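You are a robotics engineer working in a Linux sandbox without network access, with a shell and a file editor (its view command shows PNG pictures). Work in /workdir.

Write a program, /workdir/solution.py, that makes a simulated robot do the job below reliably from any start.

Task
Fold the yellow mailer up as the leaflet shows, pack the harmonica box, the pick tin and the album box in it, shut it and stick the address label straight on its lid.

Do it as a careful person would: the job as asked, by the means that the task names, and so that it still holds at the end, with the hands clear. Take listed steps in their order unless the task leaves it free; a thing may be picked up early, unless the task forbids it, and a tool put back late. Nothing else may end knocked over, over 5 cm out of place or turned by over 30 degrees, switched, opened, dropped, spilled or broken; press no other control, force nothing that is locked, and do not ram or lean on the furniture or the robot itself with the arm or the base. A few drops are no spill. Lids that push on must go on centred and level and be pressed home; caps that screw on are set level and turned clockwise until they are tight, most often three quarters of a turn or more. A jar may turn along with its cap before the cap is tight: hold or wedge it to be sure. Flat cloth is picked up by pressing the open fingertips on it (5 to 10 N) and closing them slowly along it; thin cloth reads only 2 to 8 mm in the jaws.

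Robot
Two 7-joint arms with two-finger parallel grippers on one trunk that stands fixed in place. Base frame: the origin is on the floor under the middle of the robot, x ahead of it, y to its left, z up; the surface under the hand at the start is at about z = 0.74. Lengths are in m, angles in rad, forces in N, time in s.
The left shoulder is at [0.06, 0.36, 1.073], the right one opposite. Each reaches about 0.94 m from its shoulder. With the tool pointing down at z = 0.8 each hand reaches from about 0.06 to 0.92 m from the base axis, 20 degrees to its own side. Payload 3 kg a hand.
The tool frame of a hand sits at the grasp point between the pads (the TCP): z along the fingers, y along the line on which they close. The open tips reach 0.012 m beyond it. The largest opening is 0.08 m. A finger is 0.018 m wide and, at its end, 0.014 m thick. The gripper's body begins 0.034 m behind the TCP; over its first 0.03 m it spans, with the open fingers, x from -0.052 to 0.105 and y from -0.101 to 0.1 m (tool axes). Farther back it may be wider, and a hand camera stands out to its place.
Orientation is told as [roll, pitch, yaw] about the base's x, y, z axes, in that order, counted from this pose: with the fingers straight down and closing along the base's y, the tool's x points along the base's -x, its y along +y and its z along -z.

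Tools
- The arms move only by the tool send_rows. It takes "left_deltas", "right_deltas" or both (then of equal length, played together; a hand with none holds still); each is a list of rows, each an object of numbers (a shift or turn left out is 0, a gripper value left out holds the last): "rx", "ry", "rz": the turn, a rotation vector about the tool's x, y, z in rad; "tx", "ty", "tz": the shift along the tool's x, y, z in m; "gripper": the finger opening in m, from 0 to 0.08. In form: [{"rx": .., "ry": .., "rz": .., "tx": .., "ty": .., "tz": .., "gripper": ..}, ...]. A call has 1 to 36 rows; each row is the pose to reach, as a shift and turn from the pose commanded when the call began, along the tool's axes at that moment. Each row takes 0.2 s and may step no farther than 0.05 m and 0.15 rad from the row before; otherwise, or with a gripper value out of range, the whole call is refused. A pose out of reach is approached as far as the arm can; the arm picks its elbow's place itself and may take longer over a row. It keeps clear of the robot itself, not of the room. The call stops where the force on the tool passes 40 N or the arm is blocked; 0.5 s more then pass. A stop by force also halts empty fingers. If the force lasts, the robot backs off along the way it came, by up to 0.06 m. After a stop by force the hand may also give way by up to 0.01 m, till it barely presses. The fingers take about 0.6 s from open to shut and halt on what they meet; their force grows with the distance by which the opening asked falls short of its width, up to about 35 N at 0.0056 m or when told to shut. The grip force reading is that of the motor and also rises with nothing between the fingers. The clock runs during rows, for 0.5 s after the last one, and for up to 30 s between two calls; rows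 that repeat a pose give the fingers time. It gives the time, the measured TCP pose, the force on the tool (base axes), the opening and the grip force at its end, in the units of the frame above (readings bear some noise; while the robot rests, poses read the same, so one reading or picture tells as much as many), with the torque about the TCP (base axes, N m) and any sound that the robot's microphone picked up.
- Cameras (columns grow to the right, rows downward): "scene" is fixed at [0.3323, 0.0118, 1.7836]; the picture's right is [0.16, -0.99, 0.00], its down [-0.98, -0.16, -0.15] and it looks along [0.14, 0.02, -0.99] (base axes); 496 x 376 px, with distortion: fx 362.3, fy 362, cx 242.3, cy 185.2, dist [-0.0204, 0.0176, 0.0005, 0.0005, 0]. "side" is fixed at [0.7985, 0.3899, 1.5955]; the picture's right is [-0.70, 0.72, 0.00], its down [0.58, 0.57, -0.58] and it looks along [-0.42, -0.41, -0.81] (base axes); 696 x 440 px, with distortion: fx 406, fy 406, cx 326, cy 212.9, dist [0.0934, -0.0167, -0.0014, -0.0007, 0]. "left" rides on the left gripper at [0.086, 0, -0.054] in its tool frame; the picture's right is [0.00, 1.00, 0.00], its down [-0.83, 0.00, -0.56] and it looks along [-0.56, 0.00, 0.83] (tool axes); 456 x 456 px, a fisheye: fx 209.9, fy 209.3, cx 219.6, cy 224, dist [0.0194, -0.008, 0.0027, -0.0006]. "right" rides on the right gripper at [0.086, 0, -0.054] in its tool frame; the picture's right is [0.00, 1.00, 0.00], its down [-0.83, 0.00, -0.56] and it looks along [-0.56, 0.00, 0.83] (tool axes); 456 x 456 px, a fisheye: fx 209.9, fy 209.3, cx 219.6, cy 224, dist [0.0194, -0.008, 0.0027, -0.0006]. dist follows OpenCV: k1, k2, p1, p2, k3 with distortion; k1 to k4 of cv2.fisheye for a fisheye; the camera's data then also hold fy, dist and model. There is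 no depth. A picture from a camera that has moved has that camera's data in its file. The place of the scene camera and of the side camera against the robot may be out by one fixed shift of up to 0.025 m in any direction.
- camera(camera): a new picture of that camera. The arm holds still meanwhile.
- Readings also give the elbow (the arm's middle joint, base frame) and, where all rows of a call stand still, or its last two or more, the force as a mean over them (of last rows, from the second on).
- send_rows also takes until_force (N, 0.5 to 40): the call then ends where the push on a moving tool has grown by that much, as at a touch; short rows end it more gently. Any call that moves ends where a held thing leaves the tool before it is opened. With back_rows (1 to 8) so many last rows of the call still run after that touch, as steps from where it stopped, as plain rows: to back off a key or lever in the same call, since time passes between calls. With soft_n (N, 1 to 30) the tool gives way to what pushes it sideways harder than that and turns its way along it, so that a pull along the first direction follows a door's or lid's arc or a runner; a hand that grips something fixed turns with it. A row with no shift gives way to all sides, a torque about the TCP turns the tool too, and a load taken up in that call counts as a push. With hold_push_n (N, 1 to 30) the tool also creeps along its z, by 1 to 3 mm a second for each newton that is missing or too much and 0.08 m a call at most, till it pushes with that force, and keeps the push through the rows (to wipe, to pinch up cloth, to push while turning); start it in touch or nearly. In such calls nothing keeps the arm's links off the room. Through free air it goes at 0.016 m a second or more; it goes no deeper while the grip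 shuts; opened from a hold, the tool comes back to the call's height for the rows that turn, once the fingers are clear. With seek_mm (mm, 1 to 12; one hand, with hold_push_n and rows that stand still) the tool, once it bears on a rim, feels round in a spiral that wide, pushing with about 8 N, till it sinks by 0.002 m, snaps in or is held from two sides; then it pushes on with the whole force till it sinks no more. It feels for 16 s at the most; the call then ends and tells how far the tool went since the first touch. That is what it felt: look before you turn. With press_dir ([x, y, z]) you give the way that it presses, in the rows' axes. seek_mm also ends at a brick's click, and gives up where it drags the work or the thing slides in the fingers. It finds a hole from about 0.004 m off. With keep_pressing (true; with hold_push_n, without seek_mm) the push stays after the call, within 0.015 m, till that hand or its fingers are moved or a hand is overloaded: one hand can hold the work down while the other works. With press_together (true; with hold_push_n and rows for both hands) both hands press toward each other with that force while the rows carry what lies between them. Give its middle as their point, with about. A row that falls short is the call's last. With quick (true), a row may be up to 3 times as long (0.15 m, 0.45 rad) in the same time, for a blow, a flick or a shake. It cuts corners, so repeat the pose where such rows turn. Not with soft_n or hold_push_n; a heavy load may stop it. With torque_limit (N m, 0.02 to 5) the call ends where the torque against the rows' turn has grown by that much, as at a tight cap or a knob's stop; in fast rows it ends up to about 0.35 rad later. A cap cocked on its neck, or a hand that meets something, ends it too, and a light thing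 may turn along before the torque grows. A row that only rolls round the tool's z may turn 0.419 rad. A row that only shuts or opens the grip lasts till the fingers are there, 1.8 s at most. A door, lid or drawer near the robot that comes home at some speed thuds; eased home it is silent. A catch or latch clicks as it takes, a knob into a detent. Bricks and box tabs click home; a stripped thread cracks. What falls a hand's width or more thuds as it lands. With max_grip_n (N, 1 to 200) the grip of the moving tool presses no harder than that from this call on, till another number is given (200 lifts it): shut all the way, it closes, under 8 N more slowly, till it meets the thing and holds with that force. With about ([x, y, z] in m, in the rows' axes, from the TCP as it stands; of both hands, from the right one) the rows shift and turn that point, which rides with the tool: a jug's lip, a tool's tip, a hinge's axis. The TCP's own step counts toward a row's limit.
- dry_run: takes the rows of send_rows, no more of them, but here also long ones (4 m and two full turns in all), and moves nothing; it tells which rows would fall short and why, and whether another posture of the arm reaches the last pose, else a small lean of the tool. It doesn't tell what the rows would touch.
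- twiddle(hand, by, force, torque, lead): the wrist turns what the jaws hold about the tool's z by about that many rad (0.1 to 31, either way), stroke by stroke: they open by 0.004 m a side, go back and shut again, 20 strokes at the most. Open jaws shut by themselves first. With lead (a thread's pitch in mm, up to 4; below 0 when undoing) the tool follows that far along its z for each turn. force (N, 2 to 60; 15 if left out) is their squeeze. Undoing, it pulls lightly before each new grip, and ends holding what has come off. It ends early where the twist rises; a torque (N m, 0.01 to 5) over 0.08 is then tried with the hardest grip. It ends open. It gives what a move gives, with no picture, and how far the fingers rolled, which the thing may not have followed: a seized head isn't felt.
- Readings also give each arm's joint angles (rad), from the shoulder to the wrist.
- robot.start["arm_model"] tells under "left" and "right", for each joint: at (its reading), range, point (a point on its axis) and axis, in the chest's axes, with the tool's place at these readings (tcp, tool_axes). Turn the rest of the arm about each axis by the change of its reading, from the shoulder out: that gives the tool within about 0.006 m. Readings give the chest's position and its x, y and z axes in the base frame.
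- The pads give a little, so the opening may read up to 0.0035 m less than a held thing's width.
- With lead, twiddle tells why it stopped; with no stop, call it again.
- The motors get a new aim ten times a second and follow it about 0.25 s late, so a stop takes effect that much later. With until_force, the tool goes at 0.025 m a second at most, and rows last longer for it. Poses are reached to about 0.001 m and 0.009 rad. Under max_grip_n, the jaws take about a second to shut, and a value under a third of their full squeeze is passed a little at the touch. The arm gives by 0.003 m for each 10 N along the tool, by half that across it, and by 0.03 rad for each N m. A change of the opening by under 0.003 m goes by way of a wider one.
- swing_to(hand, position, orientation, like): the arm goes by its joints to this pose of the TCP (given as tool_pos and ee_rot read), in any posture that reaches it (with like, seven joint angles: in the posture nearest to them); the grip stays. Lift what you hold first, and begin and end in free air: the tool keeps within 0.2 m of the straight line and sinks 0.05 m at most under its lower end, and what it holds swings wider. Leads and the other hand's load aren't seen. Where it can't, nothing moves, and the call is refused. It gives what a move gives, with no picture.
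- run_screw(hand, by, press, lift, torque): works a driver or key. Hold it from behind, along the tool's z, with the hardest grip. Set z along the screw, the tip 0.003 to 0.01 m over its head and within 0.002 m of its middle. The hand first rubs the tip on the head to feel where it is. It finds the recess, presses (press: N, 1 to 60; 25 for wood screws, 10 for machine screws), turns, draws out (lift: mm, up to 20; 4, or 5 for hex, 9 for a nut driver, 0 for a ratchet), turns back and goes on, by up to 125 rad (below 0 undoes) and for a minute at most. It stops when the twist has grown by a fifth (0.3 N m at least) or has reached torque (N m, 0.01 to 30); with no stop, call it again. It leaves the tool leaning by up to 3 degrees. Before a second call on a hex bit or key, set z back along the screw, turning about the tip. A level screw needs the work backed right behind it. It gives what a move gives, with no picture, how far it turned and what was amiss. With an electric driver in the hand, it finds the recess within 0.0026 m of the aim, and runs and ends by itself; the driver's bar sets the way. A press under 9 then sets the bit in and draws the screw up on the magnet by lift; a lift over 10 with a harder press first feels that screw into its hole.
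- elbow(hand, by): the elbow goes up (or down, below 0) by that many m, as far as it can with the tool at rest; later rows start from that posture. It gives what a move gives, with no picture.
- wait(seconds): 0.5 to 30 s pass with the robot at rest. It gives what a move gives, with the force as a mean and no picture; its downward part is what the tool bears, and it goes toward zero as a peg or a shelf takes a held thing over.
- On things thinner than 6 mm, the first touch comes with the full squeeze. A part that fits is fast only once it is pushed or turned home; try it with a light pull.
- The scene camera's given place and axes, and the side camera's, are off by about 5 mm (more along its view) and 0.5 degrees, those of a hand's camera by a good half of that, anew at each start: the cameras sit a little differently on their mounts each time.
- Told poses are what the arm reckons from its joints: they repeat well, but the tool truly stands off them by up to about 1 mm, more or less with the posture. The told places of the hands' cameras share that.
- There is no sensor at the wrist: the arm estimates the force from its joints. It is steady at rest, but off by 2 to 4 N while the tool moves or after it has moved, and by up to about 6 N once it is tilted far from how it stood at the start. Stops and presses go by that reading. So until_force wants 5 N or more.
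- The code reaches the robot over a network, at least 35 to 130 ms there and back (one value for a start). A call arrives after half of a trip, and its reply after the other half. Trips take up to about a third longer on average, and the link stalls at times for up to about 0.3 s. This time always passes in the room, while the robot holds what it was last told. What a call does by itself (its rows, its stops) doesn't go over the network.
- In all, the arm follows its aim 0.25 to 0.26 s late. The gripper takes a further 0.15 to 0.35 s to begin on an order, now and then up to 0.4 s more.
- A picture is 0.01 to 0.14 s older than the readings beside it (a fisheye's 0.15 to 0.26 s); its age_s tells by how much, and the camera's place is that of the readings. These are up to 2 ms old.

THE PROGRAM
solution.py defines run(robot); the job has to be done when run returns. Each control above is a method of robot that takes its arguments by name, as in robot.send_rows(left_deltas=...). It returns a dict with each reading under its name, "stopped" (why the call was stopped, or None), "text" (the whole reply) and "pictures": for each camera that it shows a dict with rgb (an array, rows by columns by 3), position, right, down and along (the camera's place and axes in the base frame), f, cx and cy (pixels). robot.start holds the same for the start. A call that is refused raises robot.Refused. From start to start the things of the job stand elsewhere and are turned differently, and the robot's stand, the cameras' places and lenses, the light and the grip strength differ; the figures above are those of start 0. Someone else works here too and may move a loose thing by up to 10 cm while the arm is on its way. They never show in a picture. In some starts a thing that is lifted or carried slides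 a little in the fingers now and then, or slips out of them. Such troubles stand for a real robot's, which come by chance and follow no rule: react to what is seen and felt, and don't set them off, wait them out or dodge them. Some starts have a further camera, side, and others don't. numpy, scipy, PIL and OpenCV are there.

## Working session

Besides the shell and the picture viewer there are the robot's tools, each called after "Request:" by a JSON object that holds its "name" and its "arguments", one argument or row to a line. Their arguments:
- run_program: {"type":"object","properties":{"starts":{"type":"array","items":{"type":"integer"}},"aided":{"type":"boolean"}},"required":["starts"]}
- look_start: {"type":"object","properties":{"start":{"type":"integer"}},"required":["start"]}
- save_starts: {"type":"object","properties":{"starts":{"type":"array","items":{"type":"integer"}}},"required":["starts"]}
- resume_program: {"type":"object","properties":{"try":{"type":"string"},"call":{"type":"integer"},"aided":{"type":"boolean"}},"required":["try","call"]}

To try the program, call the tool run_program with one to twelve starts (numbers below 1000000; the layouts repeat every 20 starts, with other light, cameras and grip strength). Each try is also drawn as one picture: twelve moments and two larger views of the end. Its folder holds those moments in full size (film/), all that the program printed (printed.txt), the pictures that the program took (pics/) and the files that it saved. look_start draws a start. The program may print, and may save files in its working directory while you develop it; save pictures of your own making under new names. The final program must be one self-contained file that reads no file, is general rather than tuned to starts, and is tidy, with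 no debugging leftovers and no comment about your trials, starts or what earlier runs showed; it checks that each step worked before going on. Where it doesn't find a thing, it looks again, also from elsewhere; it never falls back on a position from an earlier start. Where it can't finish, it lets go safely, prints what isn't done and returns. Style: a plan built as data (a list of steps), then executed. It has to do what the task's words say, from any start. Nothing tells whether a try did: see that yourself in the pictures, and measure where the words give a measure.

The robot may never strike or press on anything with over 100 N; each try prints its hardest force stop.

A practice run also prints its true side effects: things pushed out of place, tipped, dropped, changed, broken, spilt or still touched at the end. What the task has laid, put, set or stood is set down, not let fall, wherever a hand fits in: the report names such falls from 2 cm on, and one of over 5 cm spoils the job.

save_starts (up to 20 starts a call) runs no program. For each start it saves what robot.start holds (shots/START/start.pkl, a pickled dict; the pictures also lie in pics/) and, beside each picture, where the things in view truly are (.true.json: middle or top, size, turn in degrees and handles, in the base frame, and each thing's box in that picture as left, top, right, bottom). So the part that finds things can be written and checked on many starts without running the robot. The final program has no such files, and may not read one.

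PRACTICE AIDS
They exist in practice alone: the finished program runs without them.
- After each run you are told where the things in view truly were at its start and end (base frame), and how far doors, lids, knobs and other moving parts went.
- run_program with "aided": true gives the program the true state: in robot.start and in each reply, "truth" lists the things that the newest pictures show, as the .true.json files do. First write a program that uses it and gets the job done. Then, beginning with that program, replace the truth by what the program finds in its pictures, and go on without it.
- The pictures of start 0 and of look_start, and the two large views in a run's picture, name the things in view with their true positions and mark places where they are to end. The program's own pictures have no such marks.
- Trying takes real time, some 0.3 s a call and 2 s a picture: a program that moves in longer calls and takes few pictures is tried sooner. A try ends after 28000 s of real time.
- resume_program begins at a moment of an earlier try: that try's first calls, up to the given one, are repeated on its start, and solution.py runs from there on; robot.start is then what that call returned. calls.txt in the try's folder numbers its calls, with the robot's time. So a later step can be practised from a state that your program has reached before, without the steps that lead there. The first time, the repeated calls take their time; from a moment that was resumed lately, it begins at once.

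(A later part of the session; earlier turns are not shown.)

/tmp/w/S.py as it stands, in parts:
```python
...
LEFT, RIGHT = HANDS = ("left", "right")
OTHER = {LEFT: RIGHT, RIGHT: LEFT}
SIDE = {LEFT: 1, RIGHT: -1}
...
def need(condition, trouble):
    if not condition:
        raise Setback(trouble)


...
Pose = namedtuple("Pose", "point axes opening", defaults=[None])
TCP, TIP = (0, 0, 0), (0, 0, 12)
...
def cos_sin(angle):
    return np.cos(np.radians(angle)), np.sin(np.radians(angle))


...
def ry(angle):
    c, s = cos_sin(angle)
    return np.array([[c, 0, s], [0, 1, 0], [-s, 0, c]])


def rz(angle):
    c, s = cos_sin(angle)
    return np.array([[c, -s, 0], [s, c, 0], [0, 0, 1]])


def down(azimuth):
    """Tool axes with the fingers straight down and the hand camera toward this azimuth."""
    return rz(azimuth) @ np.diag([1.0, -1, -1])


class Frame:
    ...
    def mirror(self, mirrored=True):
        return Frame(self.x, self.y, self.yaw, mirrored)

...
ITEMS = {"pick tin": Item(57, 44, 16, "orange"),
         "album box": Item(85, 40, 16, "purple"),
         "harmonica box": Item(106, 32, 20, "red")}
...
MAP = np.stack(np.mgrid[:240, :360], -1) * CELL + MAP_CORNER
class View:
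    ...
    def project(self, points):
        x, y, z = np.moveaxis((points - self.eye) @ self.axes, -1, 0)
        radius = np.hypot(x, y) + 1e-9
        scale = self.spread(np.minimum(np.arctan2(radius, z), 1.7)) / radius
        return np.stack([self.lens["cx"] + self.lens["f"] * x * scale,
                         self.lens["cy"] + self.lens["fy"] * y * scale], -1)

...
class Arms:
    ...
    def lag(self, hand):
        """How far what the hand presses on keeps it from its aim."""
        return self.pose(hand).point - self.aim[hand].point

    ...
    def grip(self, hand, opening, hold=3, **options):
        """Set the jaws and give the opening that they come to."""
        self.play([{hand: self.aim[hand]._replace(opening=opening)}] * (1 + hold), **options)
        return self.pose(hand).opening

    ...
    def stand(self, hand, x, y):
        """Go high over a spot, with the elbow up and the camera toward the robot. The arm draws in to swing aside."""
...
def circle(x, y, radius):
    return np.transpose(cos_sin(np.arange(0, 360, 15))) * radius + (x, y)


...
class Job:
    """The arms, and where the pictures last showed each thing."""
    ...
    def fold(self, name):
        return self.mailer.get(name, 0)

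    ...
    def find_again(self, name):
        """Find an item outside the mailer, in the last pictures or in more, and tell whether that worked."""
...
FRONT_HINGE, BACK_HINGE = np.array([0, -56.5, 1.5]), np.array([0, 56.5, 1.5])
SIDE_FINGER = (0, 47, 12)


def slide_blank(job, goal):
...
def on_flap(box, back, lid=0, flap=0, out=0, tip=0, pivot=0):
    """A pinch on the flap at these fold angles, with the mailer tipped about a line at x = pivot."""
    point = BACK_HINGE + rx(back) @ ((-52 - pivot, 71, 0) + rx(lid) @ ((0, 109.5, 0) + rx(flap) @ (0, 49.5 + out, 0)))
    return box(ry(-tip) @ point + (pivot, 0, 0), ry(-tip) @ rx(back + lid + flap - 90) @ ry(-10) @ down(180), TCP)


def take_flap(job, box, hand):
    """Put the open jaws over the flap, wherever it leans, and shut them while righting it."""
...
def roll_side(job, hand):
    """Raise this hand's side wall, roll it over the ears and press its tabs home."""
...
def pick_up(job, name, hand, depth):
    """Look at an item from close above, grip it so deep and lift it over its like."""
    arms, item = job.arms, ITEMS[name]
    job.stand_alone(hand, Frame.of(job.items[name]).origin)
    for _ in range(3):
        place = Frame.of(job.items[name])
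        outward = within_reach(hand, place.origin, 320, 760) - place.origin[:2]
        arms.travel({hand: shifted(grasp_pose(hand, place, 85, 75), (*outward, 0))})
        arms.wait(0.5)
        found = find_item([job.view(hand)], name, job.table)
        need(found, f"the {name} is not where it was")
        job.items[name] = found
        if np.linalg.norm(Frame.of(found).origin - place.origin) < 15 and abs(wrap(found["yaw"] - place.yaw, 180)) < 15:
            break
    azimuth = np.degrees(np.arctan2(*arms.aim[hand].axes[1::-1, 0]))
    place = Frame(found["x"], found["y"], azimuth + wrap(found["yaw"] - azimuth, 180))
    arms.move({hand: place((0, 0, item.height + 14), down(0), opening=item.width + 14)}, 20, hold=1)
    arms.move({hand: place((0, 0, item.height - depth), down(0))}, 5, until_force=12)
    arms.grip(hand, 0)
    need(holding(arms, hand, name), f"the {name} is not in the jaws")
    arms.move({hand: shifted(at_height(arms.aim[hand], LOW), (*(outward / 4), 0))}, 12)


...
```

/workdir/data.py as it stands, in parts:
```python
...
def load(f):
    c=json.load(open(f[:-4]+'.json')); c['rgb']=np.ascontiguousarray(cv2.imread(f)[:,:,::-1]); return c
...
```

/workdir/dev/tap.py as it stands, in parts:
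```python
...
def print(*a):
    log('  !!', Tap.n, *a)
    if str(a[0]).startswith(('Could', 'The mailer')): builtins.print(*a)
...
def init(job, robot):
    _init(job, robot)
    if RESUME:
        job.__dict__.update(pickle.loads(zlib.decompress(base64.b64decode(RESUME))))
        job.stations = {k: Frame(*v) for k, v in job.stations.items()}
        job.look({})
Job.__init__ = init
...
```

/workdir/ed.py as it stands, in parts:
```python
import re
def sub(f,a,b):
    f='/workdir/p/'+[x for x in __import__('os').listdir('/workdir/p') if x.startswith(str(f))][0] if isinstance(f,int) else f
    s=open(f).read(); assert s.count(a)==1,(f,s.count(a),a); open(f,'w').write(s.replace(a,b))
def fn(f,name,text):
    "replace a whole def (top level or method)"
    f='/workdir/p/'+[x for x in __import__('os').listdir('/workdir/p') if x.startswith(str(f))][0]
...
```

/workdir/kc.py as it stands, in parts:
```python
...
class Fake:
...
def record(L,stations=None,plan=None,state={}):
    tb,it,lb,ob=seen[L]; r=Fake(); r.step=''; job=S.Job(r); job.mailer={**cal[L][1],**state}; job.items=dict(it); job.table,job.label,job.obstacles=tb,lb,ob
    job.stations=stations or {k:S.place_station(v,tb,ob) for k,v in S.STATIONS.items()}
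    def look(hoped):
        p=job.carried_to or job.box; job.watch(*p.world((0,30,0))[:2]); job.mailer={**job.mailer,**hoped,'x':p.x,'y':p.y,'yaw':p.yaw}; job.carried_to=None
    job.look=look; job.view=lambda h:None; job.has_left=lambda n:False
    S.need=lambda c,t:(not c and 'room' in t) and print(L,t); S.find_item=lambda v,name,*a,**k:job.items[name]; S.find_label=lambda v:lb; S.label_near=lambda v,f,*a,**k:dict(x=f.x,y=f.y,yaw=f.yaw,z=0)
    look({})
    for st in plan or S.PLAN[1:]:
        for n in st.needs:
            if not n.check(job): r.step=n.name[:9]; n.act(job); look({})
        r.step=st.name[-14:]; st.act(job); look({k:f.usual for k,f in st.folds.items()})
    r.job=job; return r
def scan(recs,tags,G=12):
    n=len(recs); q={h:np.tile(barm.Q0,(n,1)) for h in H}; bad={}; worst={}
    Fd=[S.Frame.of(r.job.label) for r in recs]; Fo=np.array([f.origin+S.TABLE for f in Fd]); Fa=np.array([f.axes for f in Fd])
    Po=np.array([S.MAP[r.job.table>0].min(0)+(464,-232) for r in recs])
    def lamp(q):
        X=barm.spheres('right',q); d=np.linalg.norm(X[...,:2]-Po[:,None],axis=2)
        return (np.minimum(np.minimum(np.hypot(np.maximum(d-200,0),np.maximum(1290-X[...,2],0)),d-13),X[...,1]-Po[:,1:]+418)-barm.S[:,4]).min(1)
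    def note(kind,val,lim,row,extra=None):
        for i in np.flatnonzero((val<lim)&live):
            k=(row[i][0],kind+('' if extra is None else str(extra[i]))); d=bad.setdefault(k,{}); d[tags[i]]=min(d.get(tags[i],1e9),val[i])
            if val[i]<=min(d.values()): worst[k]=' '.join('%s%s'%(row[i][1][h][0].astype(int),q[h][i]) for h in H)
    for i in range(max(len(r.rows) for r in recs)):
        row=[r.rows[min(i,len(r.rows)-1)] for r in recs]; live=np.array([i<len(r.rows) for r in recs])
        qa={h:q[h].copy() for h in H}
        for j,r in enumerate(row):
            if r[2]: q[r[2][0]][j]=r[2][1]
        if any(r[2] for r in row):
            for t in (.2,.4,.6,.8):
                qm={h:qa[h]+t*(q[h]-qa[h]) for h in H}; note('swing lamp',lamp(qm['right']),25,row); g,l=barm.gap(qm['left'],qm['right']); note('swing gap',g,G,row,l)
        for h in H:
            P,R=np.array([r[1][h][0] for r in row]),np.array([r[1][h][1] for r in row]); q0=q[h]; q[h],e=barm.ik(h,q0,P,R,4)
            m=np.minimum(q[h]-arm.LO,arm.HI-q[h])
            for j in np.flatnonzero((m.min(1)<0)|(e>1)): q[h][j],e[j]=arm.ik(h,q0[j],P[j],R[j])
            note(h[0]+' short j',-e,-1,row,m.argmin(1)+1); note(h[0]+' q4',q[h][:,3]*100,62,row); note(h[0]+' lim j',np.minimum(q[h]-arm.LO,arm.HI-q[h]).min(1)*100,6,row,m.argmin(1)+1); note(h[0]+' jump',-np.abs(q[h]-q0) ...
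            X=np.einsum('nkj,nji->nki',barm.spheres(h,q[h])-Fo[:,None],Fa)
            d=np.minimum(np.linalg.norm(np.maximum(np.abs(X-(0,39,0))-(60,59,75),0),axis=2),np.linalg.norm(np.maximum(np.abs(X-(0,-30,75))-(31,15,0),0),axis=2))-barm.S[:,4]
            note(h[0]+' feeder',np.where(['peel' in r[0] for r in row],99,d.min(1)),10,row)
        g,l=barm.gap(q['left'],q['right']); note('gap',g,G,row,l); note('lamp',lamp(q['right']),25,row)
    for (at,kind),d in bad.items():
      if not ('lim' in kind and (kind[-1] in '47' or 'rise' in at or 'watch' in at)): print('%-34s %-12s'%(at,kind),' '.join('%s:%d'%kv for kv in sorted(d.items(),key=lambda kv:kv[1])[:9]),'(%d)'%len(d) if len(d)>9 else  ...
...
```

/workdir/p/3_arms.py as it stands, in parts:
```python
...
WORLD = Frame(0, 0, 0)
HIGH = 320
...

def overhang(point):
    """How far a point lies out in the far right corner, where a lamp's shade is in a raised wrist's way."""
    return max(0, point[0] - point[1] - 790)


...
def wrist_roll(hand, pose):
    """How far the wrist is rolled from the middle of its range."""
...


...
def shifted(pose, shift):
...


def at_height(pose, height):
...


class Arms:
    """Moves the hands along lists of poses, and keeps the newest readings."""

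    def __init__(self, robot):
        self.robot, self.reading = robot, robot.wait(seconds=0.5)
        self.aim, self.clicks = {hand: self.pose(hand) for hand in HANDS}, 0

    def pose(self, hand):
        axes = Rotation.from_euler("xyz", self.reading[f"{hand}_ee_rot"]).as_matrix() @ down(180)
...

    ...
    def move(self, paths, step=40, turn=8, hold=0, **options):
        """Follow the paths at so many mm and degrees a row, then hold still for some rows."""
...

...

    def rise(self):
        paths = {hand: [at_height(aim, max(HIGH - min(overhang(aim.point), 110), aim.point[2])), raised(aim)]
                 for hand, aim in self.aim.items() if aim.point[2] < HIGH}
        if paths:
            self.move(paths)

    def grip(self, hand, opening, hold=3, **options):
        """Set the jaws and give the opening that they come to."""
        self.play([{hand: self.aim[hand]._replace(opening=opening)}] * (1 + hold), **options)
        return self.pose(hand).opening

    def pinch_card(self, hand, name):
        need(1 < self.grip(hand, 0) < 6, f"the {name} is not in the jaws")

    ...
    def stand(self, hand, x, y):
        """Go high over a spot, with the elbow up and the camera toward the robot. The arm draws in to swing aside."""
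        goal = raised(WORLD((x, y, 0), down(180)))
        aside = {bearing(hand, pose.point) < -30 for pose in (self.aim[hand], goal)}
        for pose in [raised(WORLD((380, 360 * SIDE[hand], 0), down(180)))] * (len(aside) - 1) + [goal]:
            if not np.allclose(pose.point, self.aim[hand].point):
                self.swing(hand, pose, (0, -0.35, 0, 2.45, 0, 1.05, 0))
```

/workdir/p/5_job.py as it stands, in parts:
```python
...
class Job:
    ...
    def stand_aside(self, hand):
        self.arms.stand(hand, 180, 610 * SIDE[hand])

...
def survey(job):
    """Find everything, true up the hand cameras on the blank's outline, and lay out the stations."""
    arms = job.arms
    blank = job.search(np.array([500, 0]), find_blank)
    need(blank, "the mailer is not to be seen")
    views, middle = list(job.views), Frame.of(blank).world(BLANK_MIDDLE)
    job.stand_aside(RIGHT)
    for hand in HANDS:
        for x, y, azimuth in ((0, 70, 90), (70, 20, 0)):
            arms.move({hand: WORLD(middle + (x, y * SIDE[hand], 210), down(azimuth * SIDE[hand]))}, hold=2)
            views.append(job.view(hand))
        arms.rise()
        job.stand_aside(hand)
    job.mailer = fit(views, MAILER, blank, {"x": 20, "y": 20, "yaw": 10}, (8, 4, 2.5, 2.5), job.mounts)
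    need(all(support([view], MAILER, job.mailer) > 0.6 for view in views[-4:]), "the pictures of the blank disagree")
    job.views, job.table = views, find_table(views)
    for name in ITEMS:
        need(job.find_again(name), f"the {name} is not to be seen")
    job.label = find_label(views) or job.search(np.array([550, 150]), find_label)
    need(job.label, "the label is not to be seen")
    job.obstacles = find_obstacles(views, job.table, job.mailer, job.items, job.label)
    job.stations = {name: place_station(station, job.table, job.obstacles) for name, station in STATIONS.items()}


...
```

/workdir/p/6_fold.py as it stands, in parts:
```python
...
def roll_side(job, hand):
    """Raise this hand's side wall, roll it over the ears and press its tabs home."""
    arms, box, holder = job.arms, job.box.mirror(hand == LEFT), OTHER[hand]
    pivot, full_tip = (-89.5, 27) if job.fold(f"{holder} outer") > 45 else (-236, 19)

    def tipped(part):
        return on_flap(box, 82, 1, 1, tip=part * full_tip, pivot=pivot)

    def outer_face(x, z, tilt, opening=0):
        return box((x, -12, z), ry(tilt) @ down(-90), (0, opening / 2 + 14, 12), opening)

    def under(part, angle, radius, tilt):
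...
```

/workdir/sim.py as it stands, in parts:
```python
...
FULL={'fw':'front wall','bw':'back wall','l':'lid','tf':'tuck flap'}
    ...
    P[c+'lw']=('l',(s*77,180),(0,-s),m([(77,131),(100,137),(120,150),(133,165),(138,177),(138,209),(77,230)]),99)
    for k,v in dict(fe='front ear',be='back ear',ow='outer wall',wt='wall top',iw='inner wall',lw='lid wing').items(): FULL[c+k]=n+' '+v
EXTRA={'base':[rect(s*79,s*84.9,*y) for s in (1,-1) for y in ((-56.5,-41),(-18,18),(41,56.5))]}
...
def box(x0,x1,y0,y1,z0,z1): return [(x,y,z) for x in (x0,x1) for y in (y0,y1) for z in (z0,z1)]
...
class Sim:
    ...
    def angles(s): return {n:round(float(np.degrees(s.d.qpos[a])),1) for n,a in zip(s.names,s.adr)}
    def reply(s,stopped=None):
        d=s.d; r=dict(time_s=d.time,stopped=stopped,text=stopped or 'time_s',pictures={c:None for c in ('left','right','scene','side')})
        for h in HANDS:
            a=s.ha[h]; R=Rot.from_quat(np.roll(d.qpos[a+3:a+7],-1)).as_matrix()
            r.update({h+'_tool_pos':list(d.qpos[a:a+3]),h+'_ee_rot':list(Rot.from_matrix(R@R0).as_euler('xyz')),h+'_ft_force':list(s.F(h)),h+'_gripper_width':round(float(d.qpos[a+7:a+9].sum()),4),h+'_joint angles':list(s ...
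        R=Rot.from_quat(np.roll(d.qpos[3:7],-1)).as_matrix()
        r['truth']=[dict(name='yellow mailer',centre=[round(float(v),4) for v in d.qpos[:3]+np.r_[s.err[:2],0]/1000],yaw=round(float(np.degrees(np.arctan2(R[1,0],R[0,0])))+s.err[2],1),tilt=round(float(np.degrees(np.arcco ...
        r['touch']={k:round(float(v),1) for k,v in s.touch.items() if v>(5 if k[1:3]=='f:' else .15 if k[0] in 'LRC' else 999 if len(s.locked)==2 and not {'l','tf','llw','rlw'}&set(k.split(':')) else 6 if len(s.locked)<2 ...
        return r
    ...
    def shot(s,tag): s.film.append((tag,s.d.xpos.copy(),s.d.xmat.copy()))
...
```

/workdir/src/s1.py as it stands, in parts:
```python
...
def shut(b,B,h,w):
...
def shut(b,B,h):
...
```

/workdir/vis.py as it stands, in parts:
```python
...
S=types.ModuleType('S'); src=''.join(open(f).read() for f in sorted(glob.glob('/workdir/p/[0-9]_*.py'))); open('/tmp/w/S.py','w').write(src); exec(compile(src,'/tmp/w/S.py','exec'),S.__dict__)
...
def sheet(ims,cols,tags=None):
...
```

```bash
cd /workdir && python3 - <<'EOF'
from ed import *
fn(3,'overhang',''); fn(3,'raised','')
sub(3,'''self.clicks = {hand: self.pose(hand) for hand in HANDS}, 0
''','''self.clicks = {hand: self.pose(hand) for hand in HANDS}, 0
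        self.table_corner = np.array([240, -270])
''')
fn(3,'travel','''
    def overhang(self, pose):
        """How far the wrist is out toward the table's right side, where a lamp's shade is overhead."""
        ahead, left = (pose.point - 270 * pose.axes[:, 2])[:2] - self.table_corner
        return max(0, ahead - left - 280)

    def ceiling(self, pose):
        return HIGH + TIP[2] - min(self.overhang(pose), 110)

    def raised(self, pose):
        return shifted(at_height(pose, HIGH), np.array([-0.6, 0.4, 0]) * self.overhang(pose))

    def travel(self, goals, step=40):
        """Cross over to above the goals, as high as may be and rolling each wrist the way it can, and descend."""
        paths = {}
        for hand, goal in goals.items():
            start = self.aim[hand]
            over = no_lower(goal, min(start.point[2], self.ceiling(goal)))
            roll = wrist_roll(hand, over) - wrist_roll(hand, start)
            paths[hand] = [Pose((start.point + over.point) / 2, rz(roll / 2) @ start.axes), over, goal]
        self.move(paths, step)

    def rise(self):
        low = {hand: aim for hand, aim in self.aim.items() if aim.point[2] < HIGH}
        if low:
            self.move({hand: [no_lower(aim, self.ceiling(aim)), self.raised(aim)] for hand, aim in low.items()})
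''')
s=open('p/3_arms.py').read(); i=s.rindex('    def rise'); j=s.index('    def grip'); s=s[:i]+s[j:]; s=s.replace(' raised(WORLD',' self.raised(WORLD').replace('[raised(WORLD','[self.raised(WORLD')
s=s.replace('''class Arms:''','''def no_lower(pose, z):
    return shifted(pose, (0, 0, max(0, z - pose.point[2])))


class Arms:''');open('p/3_arms.py','w').write(s)
s=open('kc.py').read().replace("note('swing lamp'","note('lamp'").replace("note('swing gap'","note('gap'").replace('G=12','G=10'); open('kc.py','w').write(s)
EOF
sed -n '/def overhang/,/def grip/p' p/3_arms.py | grep def; Q=1 python3 kc.py | cut -c1-230
```

```text
    def overhang(self, pose):
    def ceiling(self, pose):
    def raised(self, pose):
    def travel(self, goals, step=40):
    def rise(self):
    def grip(self, hand, opening, hold=3, **options):
sim s 1016 calls 427
pick_up:1265                       gap82        4:4  [ 268 -259  993][ 1.11  0.39  0.16  1.74 -0.07  1.01  0.34] [ 180 -610 1072][-0.94 -0.93 -0.17  2.83 -0.14  1.24 -0.99]
rise:640<bring the                 gap65        10:-21  [ 399  -99 1072][ 0.88  0.07  0.05  1.98 -0.    1.09  0.94] [ 626 -163 1072][ 0.27  0.15  0.07  1.87 -0.01  1.12  0.34]
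watch:808<bring the                gap65        10:-10  [ 399  -99 1072][ 0.88  0.07  0.05  1.98 -0.    1.09  0.94] [ 451 -338 1072][ 0.05 -0.48  0.01  2.55  0.    1.07  0.05]
raise_front_wall:937               gap55        10:-2  [674 -71 779][ 0.47  1.04  0.21  1.22 -0.23  0.9  -1.79] [ 531 -196  784][ 0.21  0.48  0.26  2.3   1.7  -0.01 -2.  ]
raise_front_wall:938               gap55        10:-2  [674 -71 764][ 0.47  1.04  0.21  1.22 -0.23  0.9  -1.79] [ 531 -196  769][ 0.21  0.48  0.26  2.3   1.7  -0.01 -2.  ]
raise_front_wall:939               gap55        10:0  [674 -71 755][ 0.47  1.07  0.21  1.2  -0.24  0.89 -1.79] [ 531 -196  759][ 0.23  0.53  0.24  2.26  1.83 -0.   -2.14]
raise_front_wall:943               gap55        10:0  [664 -80 752][ 0.47  1.09  0.21  1.19 -0.24  0.88 -1.79] [ 531 -196  751][ 0.26  0.56  0.2   2.23  1.9   0.01 -2.21]
raise_front_wall:946               gap55        10:-10  [ 594 -141  794][ 0.31  1.08  0.51  1.25  0.01  0.99 -1.83] [ 531 -196  751][ 0.28  0.58  0.17  2.21  1.95  0.02 -2.26]
raise_front_wall:949               gap55        10:-10  [ 604 -132  801][ 0.31  1.08  0.51  1.25  0.01  0.99 -1.83] [ 531 -196  751][ 0.28  0.58  0.17  2.21  1.95  0.02 -2.26]
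rise:640<bring the                 r jump       2:-167  [612 -69 808][ 0.37  0.84  0.35  1.55 -0.36  0.81  0.86] [ 307 -226  808][ 1.91 -0.07 -1.62  3.04 -0.63  0.13  0.92]
take_front_middle:1039             l q4         10:49  [ 687  -99 1072][ 0.52  1.02  0.38  0.5  -0.32  1.65 -3.29] [ 180 -610 1072][-0.94 -0.93 -0.17  2.83 -0.14  1.24 -0.99]
raise_front_wall:949               l lim j6     1:1  [362  45 796][ 1.34  0.49 -0.6   2.76 -0.41 -0.56  0.53] [468 -52 751][ 0.71  0.58 -0.12  2.18  0.8   0.63 -2.5 ]
hold_side_chain:985                l jump       9:-147  [282  -4 824][ 1.45  0.2  -0.45  2.63 -1.1   0.27  2.08] [ 406 -329  922][ 0.14 -0.06 -0.49  2.69  1.    1.25  0.51]
rise:640< the back wall            gap88        10:0  [ 354 -148 1072][ 0.84  0.04  0.29  2.07 -0.46  0.91  1.39] [ 347 -268 1072][-0.13 -0.82  0.04  2.85  0.76  1.29  1.18]
roll_side:1127                     lamp         9:8 17:9 6:15 12:16 19:23 0:24  [468 200 868][ 0.43  0.35 -0.46  2.49  1.51  1.42 -1.24] [ 564 -204 1017][ 0.17  0.03 -0.02  2.2   0.61  1.03 -1.78]
roll_side:1129                     lamp         9:8 17:9 6:15 12:16 19:23 0:24  [468 186 865][ 0.45  0.36 -0.44  2.49  1.55  1.41 -1.24] [ 564 -204 1017][ 0.17  0.03 -0.02  2.2   0.61  1.03 -1.78]
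roll_side:1131                     lamp         9:8 17:9 6:15 12:16 19:23 0:24  [468 142 871][ 0.51  0.33 -0.39  2.49  1.64  1.35 -1.21] [ 564 -204 1017][ 0.17  0.03 -0.02  2.2   0.61  1.03 -1.78]
roll_side:1140                     gap85        2:7 10:7  [ 535 -148  971][ 0.6   0.48  0.23  1.71 -0.    0.81 -0.78] [ 468 -274  789][ 0.74  0.32 -0.42  2.62  0.53  0.26 -0.18]
roll_side:1144                     gap85        2:6 10:6  [ 535 -148  971][ 0.6   0.48  0.23  1.71 -0.    0.81 -0.78] [ 468 -284  778][ 0.68  0.35 -0.37  2.61  0.58  0.23 -0.24]
roll_side:1150                     gap85        2:6  [ 544 -148  971][ 0.6   0.48  0.23  1.71 -0.    0.81 -0.78] [ 468 -284  785][ 0.68  0.35 -0.37  2.61  0.58  0.23 -0.24]
rise:640<d and its flap            gap65        2:-32 10:-32 17:-4 4:-4 7:0 6:5  [ 323 -170 1072][ 0.84  0.14  0.28  1.9  -0.04  1.11 -0.43] [ 544 -198 1072][ 0.36 -0.13 -0.08  2.23  0.19  1.   -1.39]
watch:808<d and its flap           gap65        2:-26 10:-26 17:2 4:2 7:8  [ 323 -170 1072][ 0.84  0.14  0.28  1.9  -0.04  1.11 -0.43] [ 430 -360 1072][-0.   -0.55  0.    2.61  0.    1.09  0.  ]
```

```bash
cd /workdir && python3 - <<'EOF'
from ed import *
sub(5,'''    for name in ITEMS:
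        need(job.find_again(name), f"the {name} is not to be seen")
    job.label''','''    arms.table_corner = MAP[job.table > 0].min(0)
    for name in ITEMS:
        need(job.find_again(name), f"the {name} is not to be seen")
    job.label''')
sub('/workdir/kc.py',"job.table,job.label,job.obstacles=tb,lb,ob","job.table,job.label,job.obstacles=tb,lb,ob; job.arms.table_corner=S.MAP[tb>0].min(0)")
sub('/workdir/dev/tap.py',"        job.look({})","        job.arms.table_corner = MAP[job.table > 0].min(0)\n        job.look({})")
sub(5,'180, 610','160, 630')
EOF
python3 kc.py | cut -c1-230
```

```text
sim s 1014 calls 427
pick_up:1266                       gap82        4:2  
raise_front_wall:938               gap55        10:-2  
raise_front_wall:939               gap55        10:-2  
raise_front_wall:940               gap55        10:0  
raise_front_wall:944               gap55        10:2  
raise_front_wall:947               gap55        10:-8  
raise_front_wall:950               gap55        10:3  
rise:640<bring the                 r jump       2:-167  
take_front_middle:1040             l q4         10:49  
raise_front_wall:950               l lim j6     1:1  
hold_side_chain:986                l jump       9:-147  
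roll_side:1128                     lamp         9:8 17:9 6:15 12:16 19:23 0:24  
roll_side:1130                     lamp         9:8 17:9 6:15 12:16 19:23 0:24  
roll_side:1132                     lamp         9:8 17:9 6:15 12:16 19:23 0:24  
roll_side:1145                     gap85        10:9 2:9  
roll_side:1151                     gap85        10:9  
pick_up:1266                       lamp         15:20 18:21  
```

```bash
cd /workdir && cat > /tmp/w/lamp2.py <<'EOF'
import sys,glob,pickle,re; sys.path.insert(0,'/workdir')
from vis import *; import camt
seen=pickle.load(open('/tmp/w/seen.pkl','rb'))
def pole(L):
    P=S.MAP[seen[L][0]>0]; return np.array([round((P[:,0].min()-240)/50)*50+240+460, round((P[:,1].min()+320)/50)*50-320-232])
out=pickle.load(open('/tmp/w/lampf.pkl','rb')); C=[]; done=set()
for d,f,n in out:
    c=camt.load(f); p=pole(n%20); H,W=c['rgb'].shape[:2]
    if tuple(c['position']) in done: continue
    done.add(tuple(c['position']))
    U=camt.project(c,np.array([np.r_[p+195*np.array(S.cos_sin(a)),1300] for a in range(0,360,3)])/1000); k=(U[:,0]>0)&(U[:,0]<W)&(U[:,1]>0)&(U[:,1]<H)
    if k.sum()>8: C.append((k.sum(),f,c,p,U[k]))
C.sort(key=lambda t:-t[0]); ims=[]
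for k,f,c,p,U in C[:5]:
    print(k,f,c['position']); im=cv2.resize(np.ascontiguousarray(c['rgb'][:,:,::-1]),None,fx=3,fy=3,interpolation=cv2.INTER_CUBIC)
    for r,z,col in [(225,1260,(0,0,255)),(198,1300,(255,0,0)),(170,1260,(0,160,0))][1:]+[(226,1340,(0,0,255))]:
        for a in range(0,360,5): cv2.circle(im,tuple(map(int,3*camt.project(c,np.r_[p+r*np.array(S.cos_sin(a)),z]/1000)+1)),1,col,-1)
    m=(3*U.mean(0)).astype(int); im=cv2.copyMakeBorder(im,400,400,400,400,0); ims.append(im[m[1]+100:m[1]+700,m[0]+300:m[0]+520].copy())
sheet(ims,5)
EOF
python3 /tmp/w/lamp2.py
```

```text
33 /workdir/shots/9/pics/000_scene.png [0.2501, -0.121, 1.7521]
29 /workdir/shots/1/pics/000_scene.png [0.4122, -0.1197, 1.7683]
25 /workdir/runs/032_start114/pics/000_scene.png [0.3961, -0.0744, 1.7645]
19 /workdir/runs/030_start15/pics/000_scene.png [0.444, -0.0762, 1.7736]
12 /workdir/runs/030_start14/pics/000_side.png [0.876, -0.3767, 1.5935]
```

View /workdir/v/m.png

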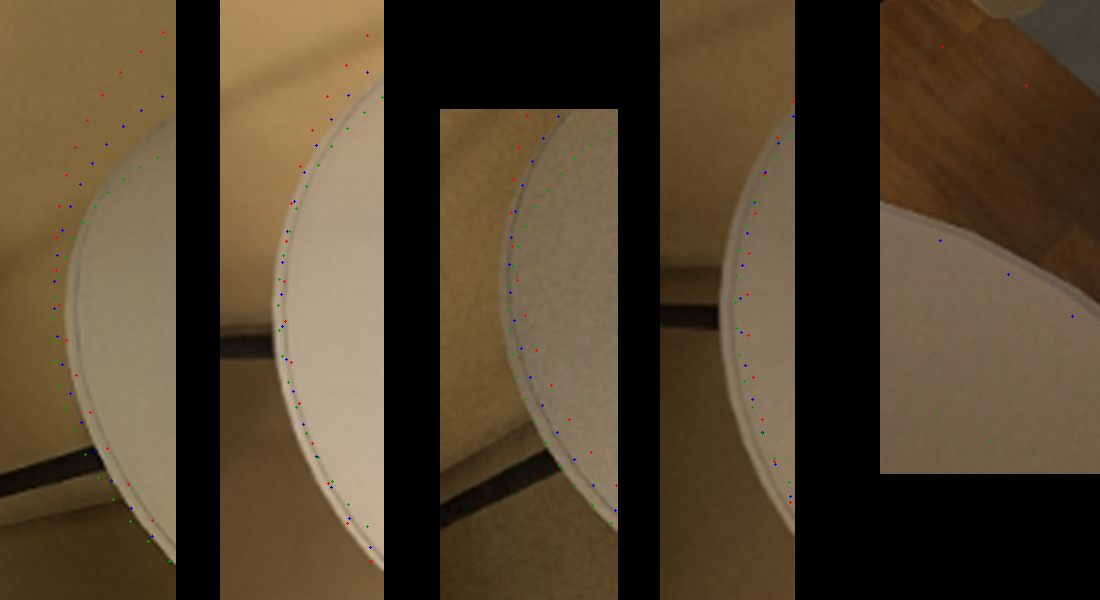

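```bash
cd /workdir && python3 - <<'EOF'
from ed import *
sub(6,'(-236, 19)','(-236, 17)')
sub('/workdir/sim.py',"text=stopped or 'time_s',","text=(stopped or 'time_s')+' click'*any(k.startswith('CLICK') for k in s.touch),")
EOF
cat > sm.py <<'EOF'
"run steps of the program on the own model: job=make(**Sim args); S.roll_side(job,'left')"
import sys; from vis import *; import sim, traceback
LONG={k:v.replace(' wall top',' top').replace(' wall','').replace('tuck ','').replace('lid wing','wing') for k,v in sim.FULL.items()}
class Tap:
    def __init__(s,r,show): s.r,s.Refused,s.old,s.show,s.hist=r,r.Refused,{},show,[]
    def __getattr__(s,name):
        def call(**k):
            fr=[f for f in traceback.extract_stack()[:-1] if f.name not in ('play','move','travel','grip','pinch_card','wait','swing','stand')][-1]
            r=getattr(s.r,name)(**k); a=s.r.angles(); ch={n:v for n,v in a.items() if abs(v-s.old.get(n,v))>1.5}; s.old={**a,**s.old,**ch}
            s.hist.append((fr.lineno,a,r))
            if s.show:
                s.r.shot('%d:%d'%(s.r.n,fr.lineno))
                print(s.r.n,fr.lineno,' '.join('%s=%d'%kv for kv in ch.items()),'g',*['%.1f'%(1000*r[h+'_gripper_width']) for h in S.HANDS],'F',*['%d'%np.linalg.norm(r[h+'_ft_force']) for h in S.HANDS],r['stopped'] or '','CLICK'*('click' in r['text']),{k:int(v) for k,v in r['touch'].items()} if s.show>1 else '')
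            return r
        return call
def sync(job,err=(0,0,0)):
    s=job.arms.robot.r; t=s.reply()['truth'][0]
    job.mailer=dict(x=t['centre'][0]*1000+err[0],y=t['centre'][1]*1000+err[1],yaw=t['yaw']+err[2],**{LONG[k]:v for k,v in s.angles().items()})
def make(show=1,err=(0,0,0),**k):
    s=sim.Sim(**k); s.kin=False; job=S.Job(Tap(s,show)); job.arms.table_corner=np.array([290,-470]); sync(job,err); job.sim=s
    job.latched={h for h in S.HANDS if h[0] in s.locked}
    for h in S.HANDS: job.arms.stand(h,450,k.get('y',0)+180*S.SIDE[h])
    return job
def again(job,err=(0,0,0)):
    job.arms.rise()
    for h in S.HANDS: job.arms.stand(h,450,job.box.y+180*S.SIDE[h]); job.arms.grip(h,0,hold=1)
    sync(job,err)
EARS=dict(fw=91,bw=66,lfe=93,rfe=93,lbe=84,rbe=84)
LEFT_DONE=dict(EARS,bw=88,lfe=90,lbe=90,low=90,lwt=90,liw=90)
EOF
time python3 -c "
from sm import *
job=make(x=480,y=-50,yaw=-90,ang=EARS); S.roll_side(job,'left'); again(job); S.roll_side(job,'right')
" | tail -n +8 | awk 'NF>7' | cut -c1-120
```

```text
8 1127  g -1.4 2.4 F 0 0   
9 1128 bw=71 tf=1 row=3 rwt=2 riw=2 g -1.4 2.4 F 0 0   
10 1130  g -1.4 2.4 F 0 0   
11 1132 bw=79 row=0 rwt=0 riw=0 low=49 lwt=5 liw=5 g -1.4 2.4 F 1 5   
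12 1133 lfe=89 lbe=88 low=84 liw=3 g -1.4 2.4 F 1 4   
13 1135 bw=75 lwt=3 g -1.4 2.4 F 1 2   
14 1136 lfe=101 lbe=93 low=91 lwt=22 liw=9 g 75.9 2.4 F 3 3   
15 1138 lwt=30 g 73.9 2.4 F 3 3   
16 1138 lfe=98 lbe=96 lwt=52 liw=8 g 45.0 2.4 F 5 2   
17 1138 lfe=92 lwt=64 liw=70 g 36.3 2.4 F 16 2   
18 1138 l=0 lfe=89 lbe=89 low=88 lwt=61 liw=101 g 30.3 2.4 F 8 0   
19 1138 l=-3 liw=110 g 14.4 2.4 F 7 5   
20 1139 liw=119 g 8.9 2.4 F 4 4   
21 1140 l=-1 lwt=53 liw=98 g 34.1 2.4 F 1 1   
22 1141 bw=85 l=3 g 34.1 2.4 F 1 0   
23 1142 lwt=60 liw=116 g 12.2 2.4 F 4 2   
24 1143 liw=118 g 8.8 2.4 F 2 1   
25 1145 lwt=67 liw=113 g 8.9 2.4 F 12 5   
26 1145 lwt=80 liw=100 g 9.2 2.4 F 15 6   
27 1145 bw=87 lwt=90 liw=90 g 9.2 2.4 F 21 5  CLICK 
28 1145  g 9.2 2.4 F 26 5   
29 1146  g 22.0 2.4 F 0 0   
30 1147  g 22.0 2.4 F 26 2   
31 1149  g 22.0 2.4 F 0 0   
32 1150  g 30.0 2.4 F 0 0   
33 1151 bw=84 l=1 g 30.0 2.4 F 0 0   
34 1152  g 30.0 2.4 F 0 0   
35 1153  g 30.0 60.0 F 0 0   
36 640  g 30.0 60.0 F 0 0   
37 26  g 30.0 60.0 F 0 0   
38 26  g -1.4 60.0 F 0 0   
39 26  g -1.4 60.0 F 0 0   
40 26  g -1.4 -1.4 F 0 0   
41 1098  g 76.0 -1.4 F 0 0   
42 1099  g 76.0 -1.4 F 0 0   
43 1100  g 14.0 -1.4 F 0 0   
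44 1101  g 2.4 -1.4 F 0 0   
45 1127  g 2.4 -1.4 F 0 0   
46 1128  g 2.4 -1.4 F 0 0   
47 1130  g 2.4 -1.4 F 0 0   
48 1132 rbe=83 row=51 rwt=5 riw=5 g 2.4 -1.4 F 7 1   
49 1133 l=0 rfe=89 rbe=89 row=87 g 2.4 -1.4 F 5 1   
50 1135 l=-4 rwt=3 riw=3 g 2.4 -1.4 F 4 1   
51 1136 rfe=94 rbe=93 row=90 rwt=32 riw=9 g 2.4 76.0 F 3 3   
52 1138 rwt=39 g 2.4 73.9 F 3 2   
53 1138 l=-6 rbe=90 rwt=61 g 2.4 45.0 F 2 3   
54 1138 rfe=92 rbe=92 rwt=91 riw=28 g 2.4 36.1 F 1 6   
55 1138 rfe=89 rbe=89 riw=59 g 2.4 30.1 F 1 5   
56 1138 row=88 rwt=88 riw=78 g 2.4 17.1 F 2 5   
57 1139 rwt=71 riw=107 g 2.4 9.9 F 2 6   
58 1140 l=-1 tf=0 g 2.4 34.0 F 0 0   
59 1141 l=4 tf=2 g 2.4 34.0 F 0 0   
60 1142  g 2.4 12.0 F 0 0   
61 1143  g 2.4 10.2 F 0 0   
62 1145  g 2.4 10.6 F 2 9   
63 1145  g 2.4 10.4 F 1 18   
64 1145  g 2.4 10.2 F 1 27   
65 1145 rwt=90 riw=90 g 2.4 9.2 F 1 26  CLICK 
66 1146 l=3 g 2.4 22.0 F 0 0   
67 1147  g 2.4 22.0 F 1 26   
68 1149  g 2.4 22.0 F 0 0   
69 1150  g 2.4 30.0 F 0 0   
70 1151 l=0 g 2.4 30.0 F 0 0   
71 1152  g 2.4 30.0 F 0 0   
72 1153 tf=0 g 60.0 30.0 F 0 0   
real	0m12.518s
user	0m12.608s
sys	0m0.082s
```

```bash
cd /workdir && python3 - <<'EOF'
from ed import *
fn(6,'roll_side','''
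def raise_side(job, box, hand):
    """Tip the mailer by its flap to get under the side wall, raise the wall and lean its free end inward."""
    arms, holder = job.arms, OTHER[hand]
    pivot, full_tip = (-89.5, 27) if job.fold(f"{holder} outer") > 30 else (-236, 17)

    def tipped(part):
        return on_flap(box, 82, 1, 1, tip=part * full_tip, pivot=pivot)

    def outer_face(x, z, tilt, opening=0):
        return box((x, -12, z), ry(tilt) @ down(-90), (0, opening / 2 + 14, 12), opening)

    def under(part, angle, radius, tilt):
        x, _, z = ry(-part * full_tip) @ (ry(-angle) @ (radius, 0, 0) + (88 - pivot, 0, 0))
        return outer_face(x + pivot, z, tilt)

    arms.travel({hand: outer_face(250, 190, 30)})
    if job.fold(f"{hand} outer") < 40:
        arms.move({holder: [tipped(0), tipped(0.5), tipped(1)],
                   hand: [outer_face(250, 180, 35), outer_face(260, 160, 50), under(1, -9, 185, 72)]}, 20)
        arms.move({hand: under(1, -9, 130, 72)}, 15)
        lowering = ((1, 0, 130, 72), (0.75, 12, 130, 68), (0.5, 26, 128, 60), (0.25, 42, 126, 50), (0, 58, 124, 40))
        arms.move({holder: [tipped(row[0]) for row in lowering], hand: [under(*row) for row in lowering]}, 8, 4.6)
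    else:
        arms.move({holder: tipped(0), hand: [under(0, 28, 185, 50), under(0, 30, 128, 50), under(0, 58, 124, 40)]}, 12)
    arms.move({hand: [under(0, 75, 120, 30), under(0, 92, 116, 20)]}, 10)
    # With the back wall leaning, its ear lifts the wall top so that the tabs pass over the base.
    arms.move({holder: on_flap(box, 78)}, 5)
    arms.move({hand: [outer_face(68, 112, 20), outer_face(52, 110, 20, 76)]}, 6)


def roll_side(job, hand):
    """Raise this hand's side wall, roll it over the ears and press its tabs home with the palm."""
    arms, box, holder = job.arms, job.box.mirror(hand == LEFT), OTHER[hand]

    def astride(x, z, tilt, opening):
        return box((x, -12, z), ry(tilt) @ down(-90), (0, -opening / 2, 12), opening)

    def over(x, z, opening=None):
        return box((x, -12, z), down(-90), opening=opening)

    def close():
        """Jaws that lean inward lift the inner wall's tabs as they shut."""
        for stage in CLOSING:
            arms.move({hand: astride(*stage)}, 3, 3.4)
        arms.move({hand: over(84.5, 37, 8)}, 3, 3.4, hold=15)
        return arms.pose(hand).opening < 11.5

    def press(heights):
        """Press harder and harder till the tabs click."""
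        for height in takewhile(lambda _: not arms.clicks, heights):
            arms.move({hand: over(84, height)}, 0.7, hold=5)
            if arms.lag(hand)[2] > 13.5:
                return

    take_flap(job, box, holder)
    raise_side(job, box, hand)
    arms.clicks = 0
    if job.fold(f"{hand} outer") >= 40:
        arms.move({hand: [astride(150, 70, 35, 76), astride(142, 52, 35, 76)]}, 6)
    arms.move({hand: [astride(118, 58, 35, 74), astride(92, 58, 35, 45), astride(91, 50, 15, 36)]}, 3, 3.4)
    need(any(close() for _ in range(5)), "the side wall does not close")
    arms.move({hand: over(74, 37, 34)}, 5, hold=2)
    arms.move({holder: on_flap(box, 89, 1.3, 1.3)}, 5)
    for _ in takewhile(lambda _: not arms.clicks, range(3)):
        arms.move({hand: over(84, 33, 12)}, 3)
        if arms.grip(hand, 0, hold=8, max_grip_n=7) < 11.5:
            press((27, 24, 21, 19, 17.5, 16, 14.5))
        arms.move({hand: over(84, 31, 22)}, hold=5, max_grip_n=200)
        arms.move({hand: over(84, 19)}, 1, hold=8)
        arms.move({hand: over(84, 33)}, 3)
    job.latched.update([hand] if arms.clicks else [])
    arms.grip(hand, 30)
    arms.move({holder: on_flap(box, 87)}, 5)
    arms.move({hand: [over(84, 95), box((215, -40, 170), down(-90))]}, 20)
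    arms.grip(holder, 60)
''')
EOF
cat > /tmp/w/t1.py <<'EOF'
import sys; sys.path.insert(0,'/workdir')
from sm import *
V={'old':((91,39,3,30),(90,39,0,14)),
   'neg8':((91,40,0,30),(91,42,-8,28),(91,41,-6,12)),
   'neg14':((91,40,0,30),(92,44,-14,28),(91,42,-8,12)),
   'neg14b':((91,40,0,30),(92,44,-14,26),(90,39,0,12))}
for name in sys.argv[1:]:
    S.CLOSING=V[name]; out=[]
    for mup,ex in ((.5,0),(.8,0),(.8,2),(.8,-2),(1.0,0)):
        job=make(0,(0,ex,0),x=480,y=-50,yaw=-90,ang=LEFT_DONE,lock='l',mup=mup)
        try: S.roll_side(job,'right')
        except S.Setback as e: out.append(str(e))
        H=job.arms.robot.hist; ln=[i+1 for i,l in enumerate(open('/tmp/w/S.py')) if 'over(84.5, 37, 8)' in l][0]
        out.append(' '.join('%d/%d'%(a['rwt'],a['riw']) for l,a,r in H if l==ln)+(' ok' if job.arms.clicks else ' FAIL'))
    print(name,' | '.join(out))
EOF
python3 /tmp/w/t1.py old neg8 & python3 /tmp/w/t1.py neg14 neg14b; wait
```

```text
neg14 77/103 ok | 80/99 ok | 90/90 ok | 78/102 ok | 90/90 ok
neg14b 78/101 ok | 71/106 ok | 71/107 ok | 71/106 ok | 71/105 ok
old 71/108 ok | 71/105 FAIL | 71/105 FAIL | 71/106 ok | 74/99 74/106 ok
neg8 79/101 ok | 80/99 ok | 80/100 ok | 78/102 ok | 79/101 ok
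```

```bash
cd /workdir && python3 - <<'EOF'
from ed import *
sub(6,'''        for stage in CLOSING:
            arms.move({hand: astride(*stage)}, 3, 3.4)
        arms.move({hand: over(84.5, 37, 8)}, 3, 3.4, hold=15)
''','''        arms.move({hand: [astride(91, 40, 0, 30), astride(91, 42, -10, 28), astride(91, 41, -7, 12)]}, 3, 3.4, hold=5)
        arms.move({hand: over(84.5, 37, 8)}, 3, 3.4, hold=15)
''')
sub(6,'takewhile(lambda _: not arms.clicks, heights)','takewhile(lambda _: arms.clicks < TABS, heights)')
sub(6,'''    for _ in takewhile(lambda _: not arms.clicks, range(3)):
''','''    for _ in range(3):
''')
sub(6,'''        arms.move({hand: over(84, 19)}, 1, hold=8)
        arms.move({hand: over(84, 33)}, 3)
''','''        arms.move({hand: over(84, 17)}, 1, hold=8)
        arms.move({hand: over(84, 33)}, 3)
        if arms.clicks:
            job.latched.add(hand)
            break
        close()
''')
sub(6,'''    job.latched.update([hand] if arms.clicks else [])
''','')
sub(6,'SIDE_FINGER = (0, 47, 12)\n','SIDE_FINGER = (0, 47, 12)\nTABS = 2\n')
sub('/workdir/sim.py',"' click'*any","' click, click'*any")
EOF
cat > /tmp/w/t2.py <<'EOF'
import sys; sys.path.insert(0,'/workdir')
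from sm import *
h=sys.argv[1]; c=h[0]
for st in ((0,0,0),(51,44,70),(51,56,36),(51,70,8),(51,5,5),(30,5,5),(88,50,56),(45,25,15)):
    ang=dict(EARS if c=='l' else LEFT_DONE,**dict(zip((c+'ow',c+'wt',c+'iw'),st)))
    if st[0] and c=='l': ang.update(bw=80,lfe=89)
    job=make(0,x=480,y=-50,yaw=-90,ang=ang,lock='l' if c=='r' else '',mup=.7); msg=''
    try: S.roll_side(job,h)
    except S.Setback as e: msg=str(e)+' at %d'%job.arms.robot.hist[-1][0]
    H=job.arms.robot.hist; ln=[i+1 for i,l in enumerate(open('/tmp/w/S.py')) if 'over(84.5, 37, 8)' in l][0]
    print(h,st,' '.join('%d/%d'%(a[c+'wt'],a[c+'iw']) for l,a,r in H if l==ln),'ok' if job.arms.clicks else 'FAIL',msg,len(H))
EOF
python3 /tmp/w/t2.py left > /tmp/w/o1 & python3 /tmp/w/t2.py right > /tmp/w/o2; wait; cat /tmp/w/o1 /tmp/w/o2
```

```text
left (0, 0, 0) 59/119 ok  31
left (51, 44, 70) 64/116 ok  29
left (51, 56, 36) 70/110 79/101 ok  36
left (51, 70, 8)  FAIL FORCE STOP left row 17 at 1163 14
left (51, 5, 5) 62/117 ok  30
left (30, 5, 5) 61/118 ok  31
left (88, 50, 56) 66/113 72/108 ok  36
left (45, 25, 15) 63/116 ok  30
right (0, 0, 0) 75/105 ok  33
right (51, 44, 70) 65/114 ok  29
right (51, 56, 36)  FAIL FORCE STOP right row 16 at 1163 14
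right (51, 70, 8) 90/90 ok  27
right (51, 5, 5) 77/103 ok  31
right (30, 5, 5) 78/102 ok  29
right (88, 50, 56) 72/107 ok  29
right (45, 25, 15) 77/102 ok  28
```

```bash
cd /workdir && python3 -c "
from sm import *
job=make(2,x=480,y=-50,yaw=-90,ang=dict(LEFT_DONE,row=51,rwt=56,riw=36),lock='l',mup=.7); job.sim.every=6
try: S.roll_side(job,'right')
except S.Setback as e: print(e)
job.sim.sheet([(-90,8)],5,sel=range(-15,0),c=(70,0,80),W=300,Hh=240,sc=1.2)
" | tail -6 | cut -c1-220
```

```text
10 1129  g 2.4 -1.4 F 0 0   {}
11 1131  g 2.4 -1.4 F 0 0   {}
12 1132 row=50 rwt=56 riw=36 g 2.4 76.0 F 0 0   {}
13 1162 l=-2 row=40 g 2.4 76.0 F 1 1   {}
14 1163 bw=83 l=-6 rbe=85 row=66 rwt=-10 riw=76 g 2.4 70.4 F 1 4 FORCE STOP right row 16  {'lbe:lwt': 8, 'Rf:rwt': 51, 'Rsh:riw': 36, 'Rf:row': 34}
FORCE STOP right row 16
```

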